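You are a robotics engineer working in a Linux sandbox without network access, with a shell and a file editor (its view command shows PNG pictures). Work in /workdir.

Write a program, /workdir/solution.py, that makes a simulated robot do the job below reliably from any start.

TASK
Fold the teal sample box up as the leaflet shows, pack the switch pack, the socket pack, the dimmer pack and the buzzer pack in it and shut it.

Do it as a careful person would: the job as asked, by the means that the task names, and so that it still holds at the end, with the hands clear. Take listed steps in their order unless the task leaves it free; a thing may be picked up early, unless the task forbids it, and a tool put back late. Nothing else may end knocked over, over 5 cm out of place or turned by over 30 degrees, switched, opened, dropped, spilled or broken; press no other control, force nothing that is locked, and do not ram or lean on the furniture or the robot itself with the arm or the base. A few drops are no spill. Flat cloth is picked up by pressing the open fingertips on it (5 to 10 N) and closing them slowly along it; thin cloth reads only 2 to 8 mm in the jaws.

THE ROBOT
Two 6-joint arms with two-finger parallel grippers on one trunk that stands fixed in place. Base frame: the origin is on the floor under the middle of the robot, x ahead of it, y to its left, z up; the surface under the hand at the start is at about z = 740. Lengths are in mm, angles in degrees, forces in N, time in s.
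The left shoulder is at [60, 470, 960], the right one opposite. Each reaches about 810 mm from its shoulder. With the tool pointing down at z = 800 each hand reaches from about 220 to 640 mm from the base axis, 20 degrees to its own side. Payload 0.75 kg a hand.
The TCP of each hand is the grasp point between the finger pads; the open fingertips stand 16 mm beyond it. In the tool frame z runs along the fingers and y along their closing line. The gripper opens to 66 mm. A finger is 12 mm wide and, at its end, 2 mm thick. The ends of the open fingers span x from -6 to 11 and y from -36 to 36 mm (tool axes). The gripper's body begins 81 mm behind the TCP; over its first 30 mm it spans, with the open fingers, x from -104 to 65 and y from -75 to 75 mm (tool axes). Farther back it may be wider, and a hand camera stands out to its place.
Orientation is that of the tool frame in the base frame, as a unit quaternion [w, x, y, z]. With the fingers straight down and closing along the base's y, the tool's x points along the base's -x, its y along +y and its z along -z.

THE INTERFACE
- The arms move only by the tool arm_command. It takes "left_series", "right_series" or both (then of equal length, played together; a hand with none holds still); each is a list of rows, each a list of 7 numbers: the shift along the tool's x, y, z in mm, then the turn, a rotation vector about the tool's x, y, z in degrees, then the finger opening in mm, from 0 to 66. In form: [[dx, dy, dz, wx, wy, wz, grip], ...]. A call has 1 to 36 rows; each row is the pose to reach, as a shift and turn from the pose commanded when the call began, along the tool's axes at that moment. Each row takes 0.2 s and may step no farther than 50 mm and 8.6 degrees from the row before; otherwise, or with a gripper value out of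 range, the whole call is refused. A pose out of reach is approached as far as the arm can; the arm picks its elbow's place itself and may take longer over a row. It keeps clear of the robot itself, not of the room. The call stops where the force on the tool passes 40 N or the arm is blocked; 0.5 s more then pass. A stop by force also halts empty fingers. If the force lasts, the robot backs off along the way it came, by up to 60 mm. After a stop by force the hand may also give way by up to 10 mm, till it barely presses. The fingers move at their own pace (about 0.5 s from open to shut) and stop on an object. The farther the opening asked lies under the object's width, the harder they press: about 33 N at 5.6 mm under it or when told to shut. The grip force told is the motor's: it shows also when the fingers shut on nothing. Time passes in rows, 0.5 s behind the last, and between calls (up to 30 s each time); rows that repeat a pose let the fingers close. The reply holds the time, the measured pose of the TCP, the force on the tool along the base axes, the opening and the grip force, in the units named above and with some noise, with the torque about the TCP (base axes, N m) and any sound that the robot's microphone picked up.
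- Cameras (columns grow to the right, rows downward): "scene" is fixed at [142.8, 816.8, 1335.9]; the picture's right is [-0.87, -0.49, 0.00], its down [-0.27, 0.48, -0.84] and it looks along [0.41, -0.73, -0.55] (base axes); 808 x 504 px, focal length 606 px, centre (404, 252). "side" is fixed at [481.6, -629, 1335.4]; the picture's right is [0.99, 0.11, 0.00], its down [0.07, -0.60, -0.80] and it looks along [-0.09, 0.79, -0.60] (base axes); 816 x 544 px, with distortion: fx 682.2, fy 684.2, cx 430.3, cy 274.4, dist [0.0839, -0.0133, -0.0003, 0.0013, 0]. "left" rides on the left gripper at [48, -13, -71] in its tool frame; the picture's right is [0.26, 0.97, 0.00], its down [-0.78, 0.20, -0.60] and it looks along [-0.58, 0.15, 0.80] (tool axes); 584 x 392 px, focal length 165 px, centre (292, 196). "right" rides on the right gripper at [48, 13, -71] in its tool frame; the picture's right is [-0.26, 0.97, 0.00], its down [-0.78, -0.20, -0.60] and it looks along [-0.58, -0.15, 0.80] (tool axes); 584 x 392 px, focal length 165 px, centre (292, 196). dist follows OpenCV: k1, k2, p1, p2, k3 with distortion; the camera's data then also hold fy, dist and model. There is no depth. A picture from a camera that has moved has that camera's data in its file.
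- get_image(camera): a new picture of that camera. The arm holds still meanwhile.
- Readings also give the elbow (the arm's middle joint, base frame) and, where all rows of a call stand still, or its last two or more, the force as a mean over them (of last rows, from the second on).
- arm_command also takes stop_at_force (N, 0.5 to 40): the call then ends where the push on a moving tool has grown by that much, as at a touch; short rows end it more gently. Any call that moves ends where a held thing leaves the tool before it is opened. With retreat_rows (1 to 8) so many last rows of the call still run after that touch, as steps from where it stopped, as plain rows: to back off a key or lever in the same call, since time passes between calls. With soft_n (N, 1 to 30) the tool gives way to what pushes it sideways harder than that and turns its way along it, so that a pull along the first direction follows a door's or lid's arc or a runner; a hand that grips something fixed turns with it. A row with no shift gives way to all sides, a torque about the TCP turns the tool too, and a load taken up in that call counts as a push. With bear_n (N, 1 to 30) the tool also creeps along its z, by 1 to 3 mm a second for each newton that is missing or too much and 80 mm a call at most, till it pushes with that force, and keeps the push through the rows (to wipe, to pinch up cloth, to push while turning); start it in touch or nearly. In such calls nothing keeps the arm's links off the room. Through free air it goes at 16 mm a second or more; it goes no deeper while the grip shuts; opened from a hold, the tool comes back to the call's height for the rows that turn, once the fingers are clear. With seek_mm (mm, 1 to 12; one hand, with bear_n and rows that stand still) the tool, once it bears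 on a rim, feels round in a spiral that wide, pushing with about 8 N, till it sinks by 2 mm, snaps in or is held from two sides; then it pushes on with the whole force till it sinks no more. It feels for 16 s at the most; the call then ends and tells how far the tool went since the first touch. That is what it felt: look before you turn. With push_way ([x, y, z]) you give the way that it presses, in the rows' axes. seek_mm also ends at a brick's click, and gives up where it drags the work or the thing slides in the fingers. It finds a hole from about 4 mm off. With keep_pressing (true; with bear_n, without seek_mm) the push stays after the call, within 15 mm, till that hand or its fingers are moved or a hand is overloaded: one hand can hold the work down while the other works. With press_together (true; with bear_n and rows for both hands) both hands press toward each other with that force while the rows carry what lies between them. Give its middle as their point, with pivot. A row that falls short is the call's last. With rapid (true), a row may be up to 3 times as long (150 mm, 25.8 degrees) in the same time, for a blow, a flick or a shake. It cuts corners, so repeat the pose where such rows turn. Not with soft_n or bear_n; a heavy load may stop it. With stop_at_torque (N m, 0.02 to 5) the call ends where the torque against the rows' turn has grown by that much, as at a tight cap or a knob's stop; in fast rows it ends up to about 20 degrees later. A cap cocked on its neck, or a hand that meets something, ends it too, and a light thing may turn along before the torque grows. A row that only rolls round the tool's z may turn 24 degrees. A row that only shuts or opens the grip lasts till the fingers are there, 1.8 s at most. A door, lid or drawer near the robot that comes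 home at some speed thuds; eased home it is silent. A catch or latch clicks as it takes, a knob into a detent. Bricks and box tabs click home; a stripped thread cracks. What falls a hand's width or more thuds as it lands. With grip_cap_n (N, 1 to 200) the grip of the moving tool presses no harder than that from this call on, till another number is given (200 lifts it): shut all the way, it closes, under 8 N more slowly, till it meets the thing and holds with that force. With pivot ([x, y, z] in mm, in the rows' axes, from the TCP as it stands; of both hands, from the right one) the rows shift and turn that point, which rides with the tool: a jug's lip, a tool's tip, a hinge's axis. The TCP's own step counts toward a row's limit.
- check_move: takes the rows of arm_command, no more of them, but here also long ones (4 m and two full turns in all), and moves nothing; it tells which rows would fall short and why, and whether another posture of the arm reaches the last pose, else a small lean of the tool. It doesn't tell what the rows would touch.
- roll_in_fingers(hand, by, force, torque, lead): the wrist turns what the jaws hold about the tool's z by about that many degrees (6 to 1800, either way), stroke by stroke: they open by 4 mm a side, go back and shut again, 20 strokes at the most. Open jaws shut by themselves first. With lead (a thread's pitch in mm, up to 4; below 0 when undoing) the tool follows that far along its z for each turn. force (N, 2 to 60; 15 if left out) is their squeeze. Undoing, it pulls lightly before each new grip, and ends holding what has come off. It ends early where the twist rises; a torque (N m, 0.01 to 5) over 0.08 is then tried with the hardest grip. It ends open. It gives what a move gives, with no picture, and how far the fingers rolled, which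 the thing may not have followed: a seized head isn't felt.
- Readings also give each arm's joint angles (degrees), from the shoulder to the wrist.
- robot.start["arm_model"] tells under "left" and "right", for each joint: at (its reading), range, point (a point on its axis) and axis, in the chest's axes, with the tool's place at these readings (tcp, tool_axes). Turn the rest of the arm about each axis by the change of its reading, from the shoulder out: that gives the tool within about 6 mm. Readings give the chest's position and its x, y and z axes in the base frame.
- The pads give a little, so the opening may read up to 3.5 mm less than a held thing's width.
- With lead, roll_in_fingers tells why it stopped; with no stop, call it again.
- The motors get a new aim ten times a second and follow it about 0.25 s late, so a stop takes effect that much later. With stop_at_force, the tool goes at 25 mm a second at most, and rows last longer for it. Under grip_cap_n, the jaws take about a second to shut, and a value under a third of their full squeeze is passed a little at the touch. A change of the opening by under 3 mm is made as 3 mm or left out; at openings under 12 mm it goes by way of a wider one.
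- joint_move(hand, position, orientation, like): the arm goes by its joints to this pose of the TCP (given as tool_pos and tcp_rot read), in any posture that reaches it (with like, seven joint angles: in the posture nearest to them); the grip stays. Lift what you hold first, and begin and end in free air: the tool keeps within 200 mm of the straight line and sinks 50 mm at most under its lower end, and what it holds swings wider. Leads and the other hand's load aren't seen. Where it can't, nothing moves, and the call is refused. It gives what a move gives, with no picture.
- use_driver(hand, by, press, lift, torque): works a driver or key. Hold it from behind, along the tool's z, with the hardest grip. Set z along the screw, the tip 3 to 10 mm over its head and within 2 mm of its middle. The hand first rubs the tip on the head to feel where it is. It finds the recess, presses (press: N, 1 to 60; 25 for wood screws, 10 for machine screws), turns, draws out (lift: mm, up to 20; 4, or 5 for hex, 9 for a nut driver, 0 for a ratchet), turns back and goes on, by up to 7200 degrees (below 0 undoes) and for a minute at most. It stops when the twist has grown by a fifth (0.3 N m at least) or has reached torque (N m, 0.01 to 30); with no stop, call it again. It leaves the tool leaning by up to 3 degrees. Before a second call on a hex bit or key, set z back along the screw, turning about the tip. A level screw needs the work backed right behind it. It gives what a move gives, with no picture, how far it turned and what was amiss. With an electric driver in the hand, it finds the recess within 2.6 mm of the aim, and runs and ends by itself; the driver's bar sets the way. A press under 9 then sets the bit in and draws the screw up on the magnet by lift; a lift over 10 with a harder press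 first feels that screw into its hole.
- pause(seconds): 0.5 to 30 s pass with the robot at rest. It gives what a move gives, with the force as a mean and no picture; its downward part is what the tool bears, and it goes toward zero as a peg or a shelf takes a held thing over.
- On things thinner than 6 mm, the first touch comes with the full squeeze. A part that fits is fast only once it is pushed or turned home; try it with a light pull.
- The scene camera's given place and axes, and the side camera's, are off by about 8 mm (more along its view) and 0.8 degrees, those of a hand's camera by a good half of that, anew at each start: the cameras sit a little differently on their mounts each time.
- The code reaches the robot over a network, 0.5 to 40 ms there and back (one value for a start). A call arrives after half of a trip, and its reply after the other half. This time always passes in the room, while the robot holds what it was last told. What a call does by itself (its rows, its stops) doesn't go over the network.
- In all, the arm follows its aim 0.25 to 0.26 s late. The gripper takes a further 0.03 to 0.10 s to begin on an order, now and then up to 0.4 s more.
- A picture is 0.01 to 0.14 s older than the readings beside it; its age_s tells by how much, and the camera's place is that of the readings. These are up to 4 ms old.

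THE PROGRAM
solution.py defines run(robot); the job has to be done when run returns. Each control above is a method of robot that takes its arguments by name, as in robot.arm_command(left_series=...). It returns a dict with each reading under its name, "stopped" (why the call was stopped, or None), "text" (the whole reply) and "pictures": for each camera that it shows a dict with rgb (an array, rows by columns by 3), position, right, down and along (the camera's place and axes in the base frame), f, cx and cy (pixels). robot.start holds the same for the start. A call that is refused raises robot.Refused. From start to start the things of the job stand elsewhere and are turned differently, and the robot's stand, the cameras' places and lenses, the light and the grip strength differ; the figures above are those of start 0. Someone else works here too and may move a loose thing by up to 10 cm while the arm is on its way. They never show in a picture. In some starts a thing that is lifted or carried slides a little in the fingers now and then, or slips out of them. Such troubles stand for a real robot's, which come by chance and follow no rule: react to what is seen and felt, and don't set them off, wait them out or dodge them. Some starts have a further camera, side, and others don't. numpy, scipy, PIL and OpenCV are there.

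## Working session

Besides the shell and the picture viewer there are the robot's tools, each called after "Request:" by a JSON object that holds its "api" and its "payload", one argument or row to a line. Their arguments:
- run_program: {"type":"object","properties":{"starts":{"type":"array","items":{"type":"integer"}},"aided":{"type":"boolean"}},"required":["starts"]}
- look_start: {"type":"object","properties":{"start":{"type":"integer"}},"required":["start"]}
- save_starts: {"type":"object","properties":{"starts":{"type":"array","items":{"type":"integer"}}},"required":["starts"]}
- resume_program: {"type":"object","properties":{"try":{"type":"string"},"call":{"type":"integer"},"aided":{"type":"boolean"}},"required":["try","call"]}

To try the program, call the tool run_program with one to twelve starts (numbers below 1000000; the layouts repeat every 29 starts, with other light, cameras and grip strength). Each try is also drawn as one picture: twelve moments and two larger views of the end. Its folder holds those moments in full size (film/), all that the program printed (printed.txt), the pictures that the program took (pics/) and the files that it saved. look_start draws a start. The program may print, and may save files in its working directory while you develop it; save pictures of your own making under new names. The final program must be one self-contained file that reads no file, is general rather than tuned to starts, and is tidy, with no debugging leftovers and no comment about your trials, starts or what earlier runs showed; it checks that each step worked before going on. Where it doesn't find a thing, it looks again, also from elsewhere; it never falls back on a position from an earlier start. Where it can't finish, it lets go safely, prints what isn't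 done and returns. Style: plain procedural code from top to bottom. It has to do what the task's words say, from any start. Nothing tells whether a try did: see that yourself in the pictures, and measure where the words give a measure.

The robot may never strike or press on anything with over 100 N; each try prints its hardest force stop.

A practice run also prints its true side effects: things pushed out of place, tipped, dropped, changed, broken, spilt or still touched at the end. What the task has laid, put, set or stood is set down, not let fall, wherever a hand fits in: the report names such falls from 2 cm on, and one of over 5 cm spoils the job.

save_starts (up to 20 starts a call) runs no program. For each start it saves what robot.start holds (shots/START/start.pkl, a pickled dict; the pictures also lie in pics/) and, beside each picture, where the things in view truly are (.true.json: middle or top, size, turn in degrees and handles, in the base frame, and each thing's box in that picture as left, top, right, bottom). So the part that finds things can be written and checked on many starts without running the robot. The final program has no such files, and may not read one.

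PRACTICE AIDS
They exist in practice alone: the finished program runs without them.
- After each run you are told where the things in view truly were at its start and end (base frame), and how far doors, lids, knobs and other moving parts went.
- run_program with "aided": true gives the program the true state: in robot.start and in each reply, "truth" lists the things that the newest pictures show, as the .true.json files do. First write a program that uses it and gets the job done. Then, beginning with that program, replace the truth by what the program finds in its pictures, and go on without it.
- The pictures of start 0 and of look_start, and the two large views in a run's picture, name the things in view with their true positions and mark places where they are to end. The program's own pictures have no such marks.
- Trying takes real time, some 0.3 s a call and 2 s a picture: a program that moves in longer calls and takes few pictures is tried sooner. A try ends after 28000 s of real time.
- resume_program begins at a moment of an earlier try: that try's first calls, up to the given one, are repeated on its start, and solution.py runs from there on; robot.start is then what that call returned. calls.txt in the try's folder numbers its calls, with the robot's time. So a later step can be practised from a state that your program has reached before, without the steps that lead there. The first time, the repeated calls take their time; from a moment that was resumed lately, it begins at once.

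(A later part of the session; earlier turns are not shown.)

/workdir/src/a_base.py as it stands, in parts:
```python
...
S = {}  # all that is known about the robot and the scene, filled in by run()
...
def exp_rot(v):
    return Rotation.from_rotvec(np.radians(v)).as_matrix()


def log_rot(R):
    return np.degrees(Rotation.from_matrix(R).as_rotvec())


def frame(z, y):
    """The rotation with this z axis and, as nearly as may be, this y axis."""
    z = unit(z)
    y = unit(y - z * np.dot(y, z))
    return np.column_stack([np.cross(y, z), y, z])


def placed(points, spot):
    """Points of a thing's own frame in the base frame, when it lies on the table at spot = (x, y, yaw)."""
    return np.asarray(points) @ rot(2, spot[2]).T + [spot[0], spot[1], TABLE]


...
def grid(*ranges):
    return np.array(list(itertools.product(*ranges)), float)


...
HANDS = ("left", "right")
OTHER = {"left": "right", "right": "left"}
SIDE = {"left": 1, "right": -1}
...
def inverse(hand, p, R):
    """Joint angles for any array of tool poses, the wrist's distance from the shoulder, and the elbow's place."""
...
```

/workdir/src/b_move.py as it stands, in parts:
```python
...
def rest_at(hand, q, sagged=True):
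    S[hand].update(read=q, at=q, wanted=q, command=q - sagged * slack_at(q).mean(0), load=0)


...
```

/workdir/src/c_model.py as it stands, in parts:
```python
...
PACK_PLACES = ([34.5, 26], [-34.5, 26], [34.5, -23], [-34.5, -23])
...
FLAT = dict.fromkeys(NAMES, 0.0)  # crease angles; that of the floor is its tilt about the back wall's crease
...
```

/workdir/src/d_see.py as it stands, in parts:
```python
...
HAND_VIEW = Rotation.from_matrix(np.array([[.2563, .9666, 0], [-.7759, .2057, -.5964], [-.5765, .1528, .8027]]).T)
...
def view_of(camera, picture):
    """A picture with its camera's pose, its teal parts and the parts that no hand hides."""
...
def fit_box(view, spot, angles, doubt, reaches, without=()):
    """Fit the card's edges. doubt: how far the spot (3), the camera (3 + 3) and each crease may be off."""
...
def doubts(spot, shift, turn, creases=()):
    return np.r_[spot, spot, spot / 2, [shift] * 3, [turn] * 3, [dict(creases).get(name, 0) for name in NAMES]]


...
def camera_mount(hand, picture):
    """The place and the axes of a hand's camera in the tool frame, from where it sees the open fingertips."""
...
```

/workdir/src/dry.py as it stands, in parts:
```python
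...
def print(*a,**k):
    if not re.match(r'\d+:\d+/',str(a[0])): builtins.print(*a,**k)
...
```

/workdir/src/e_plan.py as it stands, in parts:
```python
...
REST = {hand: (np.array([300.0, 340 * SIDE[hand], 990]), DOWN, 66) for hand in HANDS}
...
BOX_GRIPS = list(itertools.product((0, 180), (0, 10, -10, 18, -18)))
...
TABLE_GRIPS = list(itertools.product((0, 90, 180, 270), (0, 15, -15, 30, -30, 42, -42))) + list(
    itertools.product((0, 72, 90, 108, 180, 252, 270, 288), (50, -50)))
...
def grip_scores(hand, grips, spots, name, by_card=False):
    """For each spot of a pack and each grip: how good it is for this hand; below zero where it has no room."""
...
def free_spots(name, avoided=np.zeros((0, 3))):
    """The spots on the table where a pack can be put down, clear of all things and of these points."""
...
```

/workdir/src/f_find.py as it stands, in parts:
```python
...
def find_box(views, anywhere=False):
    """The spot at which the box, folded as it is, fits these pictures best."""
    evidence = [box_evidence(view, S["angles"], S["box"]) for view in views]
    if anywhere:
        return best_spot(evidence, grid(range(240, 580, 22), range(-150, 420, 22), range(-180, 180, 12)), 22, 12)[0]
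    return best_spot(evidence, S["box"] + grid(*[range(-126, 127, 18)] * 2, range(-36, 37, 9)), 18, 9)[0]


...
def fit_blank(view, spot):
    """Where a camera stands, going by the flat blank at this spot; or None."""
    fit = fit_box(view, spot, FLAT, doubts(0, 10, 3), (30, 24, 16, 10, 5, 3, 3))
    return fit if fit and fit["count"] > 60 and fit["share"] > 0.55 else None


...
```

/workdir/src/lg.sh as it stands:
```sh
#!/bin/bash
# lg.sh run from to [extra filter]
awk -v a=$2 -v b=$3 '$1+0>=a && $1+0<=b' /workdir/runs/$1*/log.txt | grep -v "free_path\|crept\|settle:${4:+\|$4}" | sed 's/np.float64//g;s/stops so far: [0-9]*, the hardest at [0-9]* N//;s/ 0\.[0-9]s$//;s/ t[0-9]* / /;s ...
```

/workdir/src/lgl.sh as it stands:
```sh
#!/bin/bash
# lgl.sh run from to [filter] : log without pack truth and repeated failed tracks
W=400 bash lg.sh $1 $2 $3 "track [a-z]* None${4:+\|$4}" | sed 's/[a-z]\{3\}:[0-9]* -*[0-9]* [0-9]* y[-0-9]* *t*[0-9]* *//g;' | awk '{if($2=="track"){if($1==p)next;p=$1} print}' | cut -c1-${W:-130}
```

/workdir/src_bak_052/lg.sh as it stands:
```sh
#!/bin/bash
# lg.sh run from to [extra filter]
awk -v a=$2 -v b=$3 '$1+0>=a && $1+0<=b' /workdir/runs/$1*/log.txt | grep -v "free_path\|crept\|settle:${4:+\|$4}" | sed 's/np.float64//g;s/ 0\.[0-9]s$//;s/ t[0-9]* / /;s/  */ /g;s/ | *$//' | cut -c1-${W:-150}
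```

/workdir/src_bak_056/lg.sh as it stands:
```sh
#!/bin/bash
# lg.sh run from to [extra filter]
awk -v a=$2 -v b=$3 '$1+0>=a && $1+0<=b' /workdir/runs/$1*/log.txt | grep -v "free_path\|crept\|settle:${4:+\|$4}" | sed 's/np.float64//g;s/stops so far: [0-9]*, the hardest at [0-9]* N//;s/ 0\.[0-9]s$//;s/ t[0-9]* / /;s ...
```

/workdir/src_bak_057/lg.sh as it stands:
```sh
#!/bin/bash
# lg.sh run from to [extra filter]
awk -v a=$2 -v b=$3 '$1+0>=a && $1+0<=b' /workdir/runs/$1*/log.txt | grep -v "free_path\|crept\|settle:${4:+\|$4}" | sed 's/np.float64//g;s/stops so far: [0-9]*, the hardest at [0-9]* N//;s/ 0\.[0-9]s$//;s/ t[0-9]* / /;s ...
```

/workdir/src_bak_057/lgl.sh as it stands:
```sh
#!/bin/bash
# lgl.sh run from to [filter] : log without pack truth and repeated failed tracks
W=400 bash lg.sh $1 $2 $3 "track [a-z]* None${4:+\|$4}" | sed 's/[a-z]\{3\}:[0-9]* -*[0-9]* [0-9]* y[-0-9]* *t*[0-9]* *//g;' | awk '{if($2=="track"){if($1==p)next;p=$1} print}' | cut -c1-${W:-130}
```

```bash
cd /workdir/src; cat > /tmp/cal1.py <<'E'
import sys,pickle,re,glob,json,time,numpy as np
exec(''.join(open(f).read()+'\n\n' for f in sorted(glob.glob('/workdir/src/[a-h]_*.py'))))
np.set_printoptions(precision=1,suppress=True,linewidth=200)
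def load(run):
    """views of the calibration pictures of a run"""
    d=f'/workdir/runs/{run}/pics/';S.clear()
    S.update(fixed={},angles=dict(FLAT),packs={},reply={'left_width':66,'right_width':66})
    def pic(f):
        p=json.load(open(f[:-4]+'.json'));p['rgb']=cv2.imread(f)[...,::-1].copy();return p
    for hand in HANDS:
        p=pic(d+f'000_{hand}.png');mount,view=camera_mount(hand,p)
        S[hand]=dict(offset=np.zeros(6),mount=mount,view=view,opening=66)
    def setq(hand,p):
        axes=np.diag([1,SIDE[hand],1])@HAND_VIEW.as_matrix()@np.diag([SIDE[hand],1,1])
        R=frame(p['along'],np.array(p['down'],float))@axes.T
        rest_at(hand,inverse(hand,np.array(p['position'])-R@np.array([48,-13*SIDE[hand],-71]),R)[0])
    for hand in HANDS: setq(hand,pic(d+f'000_{hand}.png'))
    out=[(h,S[h]['read'],view_of(h,pic(d+f'000_{h}.png'))) for h in HANDS]
    for f in sorted(glob.glob(d+'*.png')):
        n,c=f.split('/')[-1][:-4].split('_')
        if c in HANDS and 0<int(n)<=LIM:
            rest_at(OTHER[c],inverse(OTHER[c],*REST[OTHER[c]][:2])[0]);p=pic(f);setq(c,p);out.append((c,S[c]['read'],view_of(c,p)))
    return out
LIM=31
if __name__=='__main__':
  for run,true in (('059_start23',(444,230,-27)),('059_start28',(268,348,33))):
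    views=load(run);S['box']=np.array(true,float);print(run,S['left']['mount'],S['right']['mount'])
    for h,q,v in views:
        sp=find_box([v]);f=fit_blank(v,sp);best=None
        for r in grid((0,-4,4),(0,-4,4),(0,-4,4)):
            g=fit_box({**v,'axes':exp_rot(r)@v['axes']},S['box'],FLAT,doubts(0,10,3),(30,24,16,10,5,3,3))
            if g and (best is None or g['count']*g['share']>best['count']*best['share']): best=g
        print(h,sp,f and (int(f['count']),round(f['share'],2)),'| best',best and (int(best['count']),round(best['share'],2),best['view']['at']-v['at'],log_rot(best['view']['axes']@v['axes'].T)))
E
python3 /tmp/cal1.py | sed 's/np.float64//g;s/array//g'
```

```text
059_start23 [ 50.4  -9.8 -74.1] [ 47.4  10.7 -70.2]
left [433.6 210.6 -32.6] (172, (0.79)) | best (172, (0.79), ([ 1. , -7.9, -2.8]), ([ 1.2, -1.4,  4.5]))
right [381.  167.4 -52.4] None | best (27, (0.96), ([ 0.1, -2.9, -2. ]), ([-0.2,  3.2, -1.3]))
right [522.8 339.4 -14.2] None | best (188, (0.86), ([ 10.3, -12.1,   4. ]), ([-1.6,  4.5, -0.8]))
right [536.5 341.6 -20.5] None | best (102, (0.87), ([ 20. , -11.5,  -1.9]), ([-1.9,  3.4, -3.3]))
right [485.4 276.8 -29.7] None | best (198, (0.73), ([ 9.1, -5.7,  2.1]), ([0.7, 4.1, 1.3]))
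right [481.8 285.8 -31.5] (126, (0.63)) | best (174, (0.88), ([10.7, -9.8,  6.3]), ([0.1, 4.2, 1.4]))
left [437.5 233.6 -32.2] (131, (0.83)) | best (131, (0.83), ([-3.4, -5.5, -0.5]), ([ 1.2, -1. ,  4.3]))
left [457.3 254.1 -31.5] (116, (0.89)) | best (117, (0.9), ([-0.4, -5.7,  1.3]), ([-1.9, -0.3,  3. ]))
left [464.2 217.8 -45. ] None | best (107, (0.89), ([-7.3, -3.9, -0.5]), ([-0.5,  2.1,  3.2]))
left [437.2 230.  -30.4] (134, (0.81)) | best (134, (0.81), ([-6.6, -0.8, -0.3]), ([ 0.1, -2.5,  3.7]))
left [449.4 221.  -28.8] (123, (0.83)) | best (123, (0.83), ([-2.4, -5.3,  0.5]), ([1.7, 1.3, 3.7]))
left [442.6 230.4 -29. ] (116, (0.83)) | best (116, (0.83), ([-6.2,  0.7, -0.9]), ([-1.2, -1.2,  3.7]))
059_start28 [ 48.9 -13.1 -68. ] [ 48.4  12.1 -69.4]
left [275.6 347.3  27.8] (117, (0.98)) | best (117, (0.98), ([ 5.1, -4.5,  1.7]), ([1.6, 1.9, 3.3]))
right [274.5 340.8  33.4] (98, (0.88)) | best (98, (0.88), ([ 3.1, -3.8,  2.3]), ([-0.4,  1. , -1.2]))
right [297.5 328.2  23.3] None | best (121, (0.74), ([ 7.9, -0.8,  4.3]), ([-0.5,  1.8, -2.9]))
right [280.2 352.   37.3] None | best (103, (0.45), ([ 3.4, -3.4,  2.7]), ([ 0.2,  2.9, -0.7]))
right [268.  363.1  35.5] (125, (0.6)) | best (125, (0.6), ([ 6.3, -6. , -0.2]), ([-0.4,  2.6, -1.6]))
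left [274.8 335.   32.3] (124, (0.78)) | best (124, (0.78), ([ 4.1, -3. ,  1.9]), ([2. , 1.6, 2.8]))
left [264.4 328.2  31.2] (111, (0.6)) | best (111, (0.6), ([ 1.7, -0.9,  3.1]), ([ 2.7, -1.3,  2.9]))
```

```bash
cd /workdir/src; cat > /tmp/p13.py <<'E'
import sys,pickle,re,glob,json,time,numpy as np
exec(''.join(open(f).read()+'\n\n' for f in sorted(glob.glob('/workdir/src/[a-h]_*.py'))))
np.set_printoptions(precision=0,suppress=True,linewidth=200)
n,s=pickle.load(open('/workdir/runs/059_start13/state_9.pkl','rb'));S.update(s);S['box']=np.array([410,20,15.])
print(S['packs'],S['leaflet'],S['edge'],S["table's span"])
name='switch pack';place=PACK_PLACES[0]
goals = np.array([[*placed([*place, 0], S["box"])[:2], S["box"][2] + turn] for turn in (0, 180)])
for hand in HANDS:
    print(hand,'goal',grip_scores(hand,BOX_GRIPS,goals,name).ravel());print(' here',grip_scores(hand,TABLE_GRIPS,S['packs'][name][None],name,True).ravel())
spots=free_spots(name);print(len(spots))
onward = np.max([np.where(grip_scores(hand, BOX_GRIPS, goals, name).max(0) > 0,grip_scores(hand, BOX_GRIPS, spots, name), -99).max(1) for hand in HANDS], 0);print((onward>14).sum(),(onward>0).sum())
E
python3 /tmp/p13.py; W=150 bash lgl.sh 059_start13 618 640 'free_path\|settle'
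```

```text
{'socket pack': array([592., 129.,  80.]), 'buzzer pack': array([ 674., -153.,   25.]), 'switch pack': array([ 520., -155.,   90.]), 'dimmer pack': array([ 595., -105.,   60.])} [417. 383.  29.] [150. 144.  44.] (np.float64(-623.2065715264266), np.float64(90.35729904876376))
left goal [ 25.  23.  16.  21. -99.  25.  10.  23. -99.  21.  25.  10.  23. -99.  21.  25.  23.  16.  21. -99.]
 here [-99. -99. -99. -99. -99. -99. -99. -99. -99. -99. -99. -99. -99. -99. -99. -99. -99. -99. -99. -99. -99. -99. -99. -99. -99. -99. -99. -99. -99. -99. -99. -99. -99. -99. -99. -99. -99. -99. -99.
 -99. -99. -99. -99. -99.]
right goal [-99. -99. -99. -99. -99. -99. -99. -99. -99. -99. -99. -99. -99. -99. -99. -99. -99. -99. -99. -99.]
 here [ 25.  22. -99.  19. -99.  17. -99.  25.  22.  18.  19. -99.  17. -99.  25. -99.  22. -99.  19. -99.  17.  25.  14.  22. -99.  19. -99.  17.   2. -99.   2. -99.   2. -99.   2. -99. -99.  15. -99.
  15. -99.  15. -99.  15.]
744
406 406
618 press_top:1822 r +[-45 -61 51] -[-45 -61 51] e2.1 w0.0 F27 | WT=88 IW=93 
619 press_top:1822 r +[-45 -61 51] -[-45 -61 51] e2.2 w0.0 F33 | 470 -41 y31 z2 t0 WT=89 IW=91 
620 press_tabs_home:1896 r +[-43 -61 106] -[-43 -61 106] e2.7 w0.0 F7 | 470 -41 y31 z1 t0 FW=89 WT=88 
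620 STEP 9 put the switch pack in
620 better_spot ([], [array([410., 20., 15.])])
621 travel:1304 r +[-27 -47 83] -[-27 -83 83] e2.4 w36.1 F13
622 track right d[-0.6 -0.7 -0.1] at 471.1 -42.9 30.8 n55 s0.90 WT=84/88
623 slide_box:1602 r +[-25 -47 67] -[-25 -84 67] e0.9 w36.1 F7
624 pinch:1525 r +[-24 -47 18] -[-24 -83 18] e0.8 w35.8 F6
625 pinch:1527 r +[-25 -61 17] -[-25 -70 17] e1.0 w8.4 F21 | 470 -42 y31 z2 t0 IW=92 
626 slide_box:1604 r +[-60 31 18] -[-63 23 18] e2.2 w8.4 F4 | 410 20 y15 z2 t0 
627 slide_box:1608 r +[-24 -51 94] -[-24 -82 94] e1.9 w30.5 F8 | 410 20 y15 z1 t0 WT=86 
628 track right d[-0.5 -1.0 0.5] at 411.0 17.5 15.5 n52 s0.84 
628 best_carry switch pack None
628 best_carry switch pack None
629 hands_clear:2083 r +[-23 -45 174] -[-23 -88 174] e0.6 w42.6 F7
630 travel:1304 r +[-197 -281 236] -[-215 -344 236] e2.7 w65.5 F12
```

```bash
cd /workdir/src; W=190 bash lg.sh 059_start8 633 675 'free_path\|settle' | sed 's/+\[[^]]*\] -/ /' | cut -c1-170; echo;  W=190 bash lg.sh 059_start25 647 748 'free_path\|settle' | grep "best_carry\|swi:\|soc:\|dim:\|buz:\|track\|STOP\| y-*[0-9]* z" | sed 's/+\[[^]]*\] -/ /' | cut -c1-150
```

```text
633 STEP 10 put the socket pack in
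633 best_carry socket pack None
633 best_carry socket pack ('right', (270, 0), array([395., -5., 120.]))
634 travel:1304 l  [-94 172 236] e2.1 w65.9 F13
635 travel:1304 r  [102 -318 69] e7.0 w54.3 F18
637 carry:1545 r  [105 -316 36] e3.9 w54.3 F8
641 carry:1547 r  [109 -314 12] e0.5 w54.3 F7
642 carry:1551 r  [101 -317 10] e3.1 w41.0 F14 | soc:477 -189 755 y-71 t0 
643 carry:1559 r  [102 -317 25] e0.8 w40.8 F8 | soc:478 -188 771 y-71 t0 
644 travel:1304 r  [21 -131 24] e1.5 w40.8 F8 | soc:398 -6 771 y-61 t0 
645 carry:1568 r  [22 -131 18] e1.3 w40.8 F23 | soc:399 -6 764 y-61 t0 
646 carry:1569 r  [21 -133 9] e3.7 w41.0 F16 | soc:398 -9 755 y-61 t0 
647 carry:1570 r  [25 -132 5] e7.5 w50.0 F9
648 carry:1571 r  [26 -129 82] e0.8 w50.0 F10
648 best_carry socket pack ('left', (0, 0), array([355.9, 162.5, 180.3]))
649 travel:1304 r  [-97 -507 236] e3.4 w65.9 F14
650 travel:1304 l  [-14 -110 70] e5.8 w65.9 F30
652 carry:1545 l  [-12 -116 37] e1.7 w65.9 F8
656 carry:1547 l  [-14 -113 11] e3.1 w65.9 F9
657 carry:1551 l  [-7 -125 15] e5.8 w52.9 F9 | soc:401 -13 755 y-61 t0 
658 carry:1559 l  [-10 -122 25] e2.1 w52.9 F8 | soc:399 -10 765 y-60 t1 
659 travel:1304 l  [-27 -25 109] e0.0 w38.9 F1 | soc:409 95 764 y-2 t90 STOP stopped in row 11 (left hand): the held thing left the tool; the commanded pose 
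660 carry:1564 l  [-39 -23 169] e10.1 w65.9 F9
664 travel:1304 l  [-32 -53 174] e4.1 w65.9 F18
666 travel:1304 r  [33 -291 175] e5.2 w65.9 F16
668 travel:1304 r  [145 -365 171] e1.6 w65.9 F20
670 travel:1304 l  [-13 -13 174] e4.8 w65.9 F19
672 travel:1304 l  [-1 163 171] e1.2 w65.9 F16
674 travel:1304 l  [-93 170 237] e3.3 w65.9 F12
675 travel:1304 r  [-97 -505 236] e4.5 w65.9 F12

647 press_tabs_home:1896 r  [-1 -64 103] e2.9 w0.0 F9 | 335 -6 y-15 z1 t0 FW=89 WT=88 BW=32 
650 track right d[-0.2 -3.8 0.4] at 330.8 -11.7 -14.5 n59 s0.81 LB=82/86
653 pinch:1527 r  [1 -62 17] e1.3 w8.4 F8 | 334 -9 y-14 z2 t0 IW=93 
654 slide_box:1604 r  [15 -46 17] e1.8 w8.4 F19 | 336 4 y1 z2 t0 
655 slide_box:1608 r  [-1 -51 90] e2.9 w30.6 F9 | 336 4 y1 z1 t0 WT=86 
656 track right d[-0.8 -3.2 0.5] at 333.3 -2.1 0.5 n62 s0.79 LB=82/86 RB=82/87
656 best_carry switch pack ('right', (180, 0), array([367.6, 24.1, 180.5]))
665 carry:1551 r  [253 -264 11] e1.1 w52.8 F15 | swi:576 -243 755 y-52 t0 
666 carry:1559 r  [252 -264 24] e2.3 w52.8 F8 | swi:575 -243 767 y-52 t0 
668 travel:1304 r  [60 26 79] e1.5 w52.8 F33 | swi:369 24 823 y2 t0 
669 carry:1568 r  [61 27 23] e1.0 w52.8 F8 | swi:370 26 767 y2 t1 
670 carry:1569 r  [60 25 14] e2.1 w52.8 F11 | swi:369 23 758 y1 t0 
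671 carry:1570 r  [63 23 8] e8.0 w61.8 F5 | 338 4 y1 z1 t0 swi:371 23 758 y2 t0 
673 best_carry socket pack ('right', (0, 0), array([298.6, 23.6, 0.5]))
681 carry:1551 r  [183 -193 12] e0.4 w53.1 F9 | soc:498 -204 755 y31 t0 
682 carry:1559 r  [183 -193 25] e1.2 w52.8 F9 | soc:499 -204 768 y31 t0 
683 travel:1304 r  [-7 23 80] e3.3 w52.8 F7 | soc:302 25 824 y0 t1 
684 carry:1568 r  [-12 22 18] e6.3 w52.8 F10 | soc:297 25 762 y0 t1 
685 carry:1569 r  [-9 24 15] e2.1 w52.8 F11 | soc:300 26 758 y1 t0 
686 carry:1570 r  [-2 23 12] e4.8 w61.8 F3 | 336 5 y2 z1 t0 BW=31 swi:375 24 758 y3 t0 soc:299 26 758 y2 t0 
687 carry:1571 r  [-2 25 82] e2.3 w61.8 F9 | swi:374 24 758 y3 t0 soc:299 27 758 y2 t0 
688 best_carry dimmer pack None
688 best_carry dimmer pack ('right', (0, 42), array([ 595., -230., 90.]))
696 carry:1551 r  [287 -48 12] e0.9 w53.1 F18 | dim:622 -73 755 y-80 t0 
697 carry:1559 r  [285 -48 21] e5.2 w52.8 F28 | dim:621 -74 764 y-80 t0 
698 travel:1304 r  [266 -204 25] e1.1 w52.8 F20 | dim:600 -229 768 y-90 t0 
699 carry:1568 r  [267 -203 24] e4.9 w52.8 F15 | dim:601 -228 767 y-90 t1 
700 carry:1569 r  [264 -204 12] e1.5 w52.8 F10 | dim:598 -229 755 y-90 t0 
702 best_carry dimmer pack ('right', (0, 0), array([368. , -24.8, 0.5]))
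710 carry:1551 r  [258 -202 12] e0.4 w52.8 F25 | dim:598 -228 755 y-89 t0 
711 carry:1559 r  [259 -202 23] e3.3 w52.8 F9 | dim:598 -228 766 y-89 t0 
712 travel:1304 r  [60 -22 84] e4.4 w52.8 F8 | dim:371 -23 828 y-178 t0 
713 carry:1568 r  [61 -23 24] e1.7 w52.8 F7 | dim:371 -25 767 y-179 t0 
714 carry:1569 r  [60 -25 14] e2.6 w52.8 F16 | dim:370 -26 758 y-179 t0 
715 carry:1570 r  [64 -25 12] e3.5 w61.8 F15 | 336 4 y3 z1 t0 swi:375 24 758 y3 t0 soc:300 26 758 y2 t0 dim:371 -27 758 y-178 t0 
717 best_carry buzzer pack None
717 best_carry buzzer pack ('left', (270, 42), array([495., -80., 120.]))
726 carry:1551 l  [307 59 14] e2.6 w40.8 F18 | buz:621 55 755 y129 t0 
727 carry:1559 l  [305 60 21] e5.0 w40.8 F30 | buz:619 57 763 y129 t1 
728 travel:1304 l  [184 -72 25] e3.5 w40.8 F11 | 313 -14 y2 z1 t0 swi:353 6 758 y2 t0 soc:277 9 758 y1 t0 dim:348 -45 758 y-180 t0 buz:499 -74 768 y12
729 carry:1568 l  [183 -74 22] e3.3 w40.8 F26 | swi:352 5 758 y2 t0 buz:498 -76 764 y119 t1 
730 carry:1569 l  [181 -72 13] e1.7 w40.8 F12 | 311 -15 y2 z1 t0 swi:351 5 758 y2 t0 soc:275 8 758 y1 t0 dim:346 -46 758 y-179 t0 buz:495 -75 755 y120
731 carry:1570 l  [183 -69 6] e6.9 w49.8 F5 | 310 -15 y2 z1 t0 swi:350 5 758 y2 t0 
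732 carry:1571 l  [183 -73 81] e3.0 w49.8 F9 | swi:349 4 758 y2 t0 soc:274 7 758 y1 t0 dim:345 -46 758 y-179 t0 
732 best_carry buzzer pack ('right', (0, 0), array([299. , -25.4, 0.5]))
739 carry:1551 r  [145 -53 10] e2.6 w52.8 F7 | buz:496 -75 755 y120 t0 
740 carry:1559 r  [146 -52 23] e2.9 w52.8 F13 | buz:497 -74 769 y120 t1 
741 travel:1304 r  [-8 -24 83] e3.4 w52.8 F6 | buz:303 -25 829 y1 t0 
742 carry:1568 r  [-7 -19 34] e12.7 w53.1 F19 | swi:349 5 758 y2 t0 dim:346 -45 758 y-179 t0 buz:303 -22 788 y2 t0 
743 carry:1569 r  [-7 -18 33] e18.6 w52.8 F32 | swi:350 5 758 y2 t0 soc:274 8 758 y1 t0 
744 carry:1570 r  [-3 -17 33] e18.6 w61.2 F29 | swi:353 7 758 y2 t0 soc:274 9 758 y0 t0 buz:303 -21 788 y1 t0 
745 carry:1571 r  [-4 -25 76] e6.0 w61.8 F9 | swi:353 6 758 y2 t0 soc:274 10 758 y0 t0 buz:303 -21 788 y2 t0 
```

```bash
cd /workdir/src; wc -l *.py
```

```text
   211 a_base.py
   141 b_move.py
   240 c_model.py
   372 d_see.py
    41 dry.py
   321 e_plan.py
     4 ed.py
   220 f_find.py
   557 g_skill.py
    35 h_main.py
    12 mk.py
    18 ov.py
    25 rv.py
    37 study.py
    83 z_dev.py
  2317 total
```

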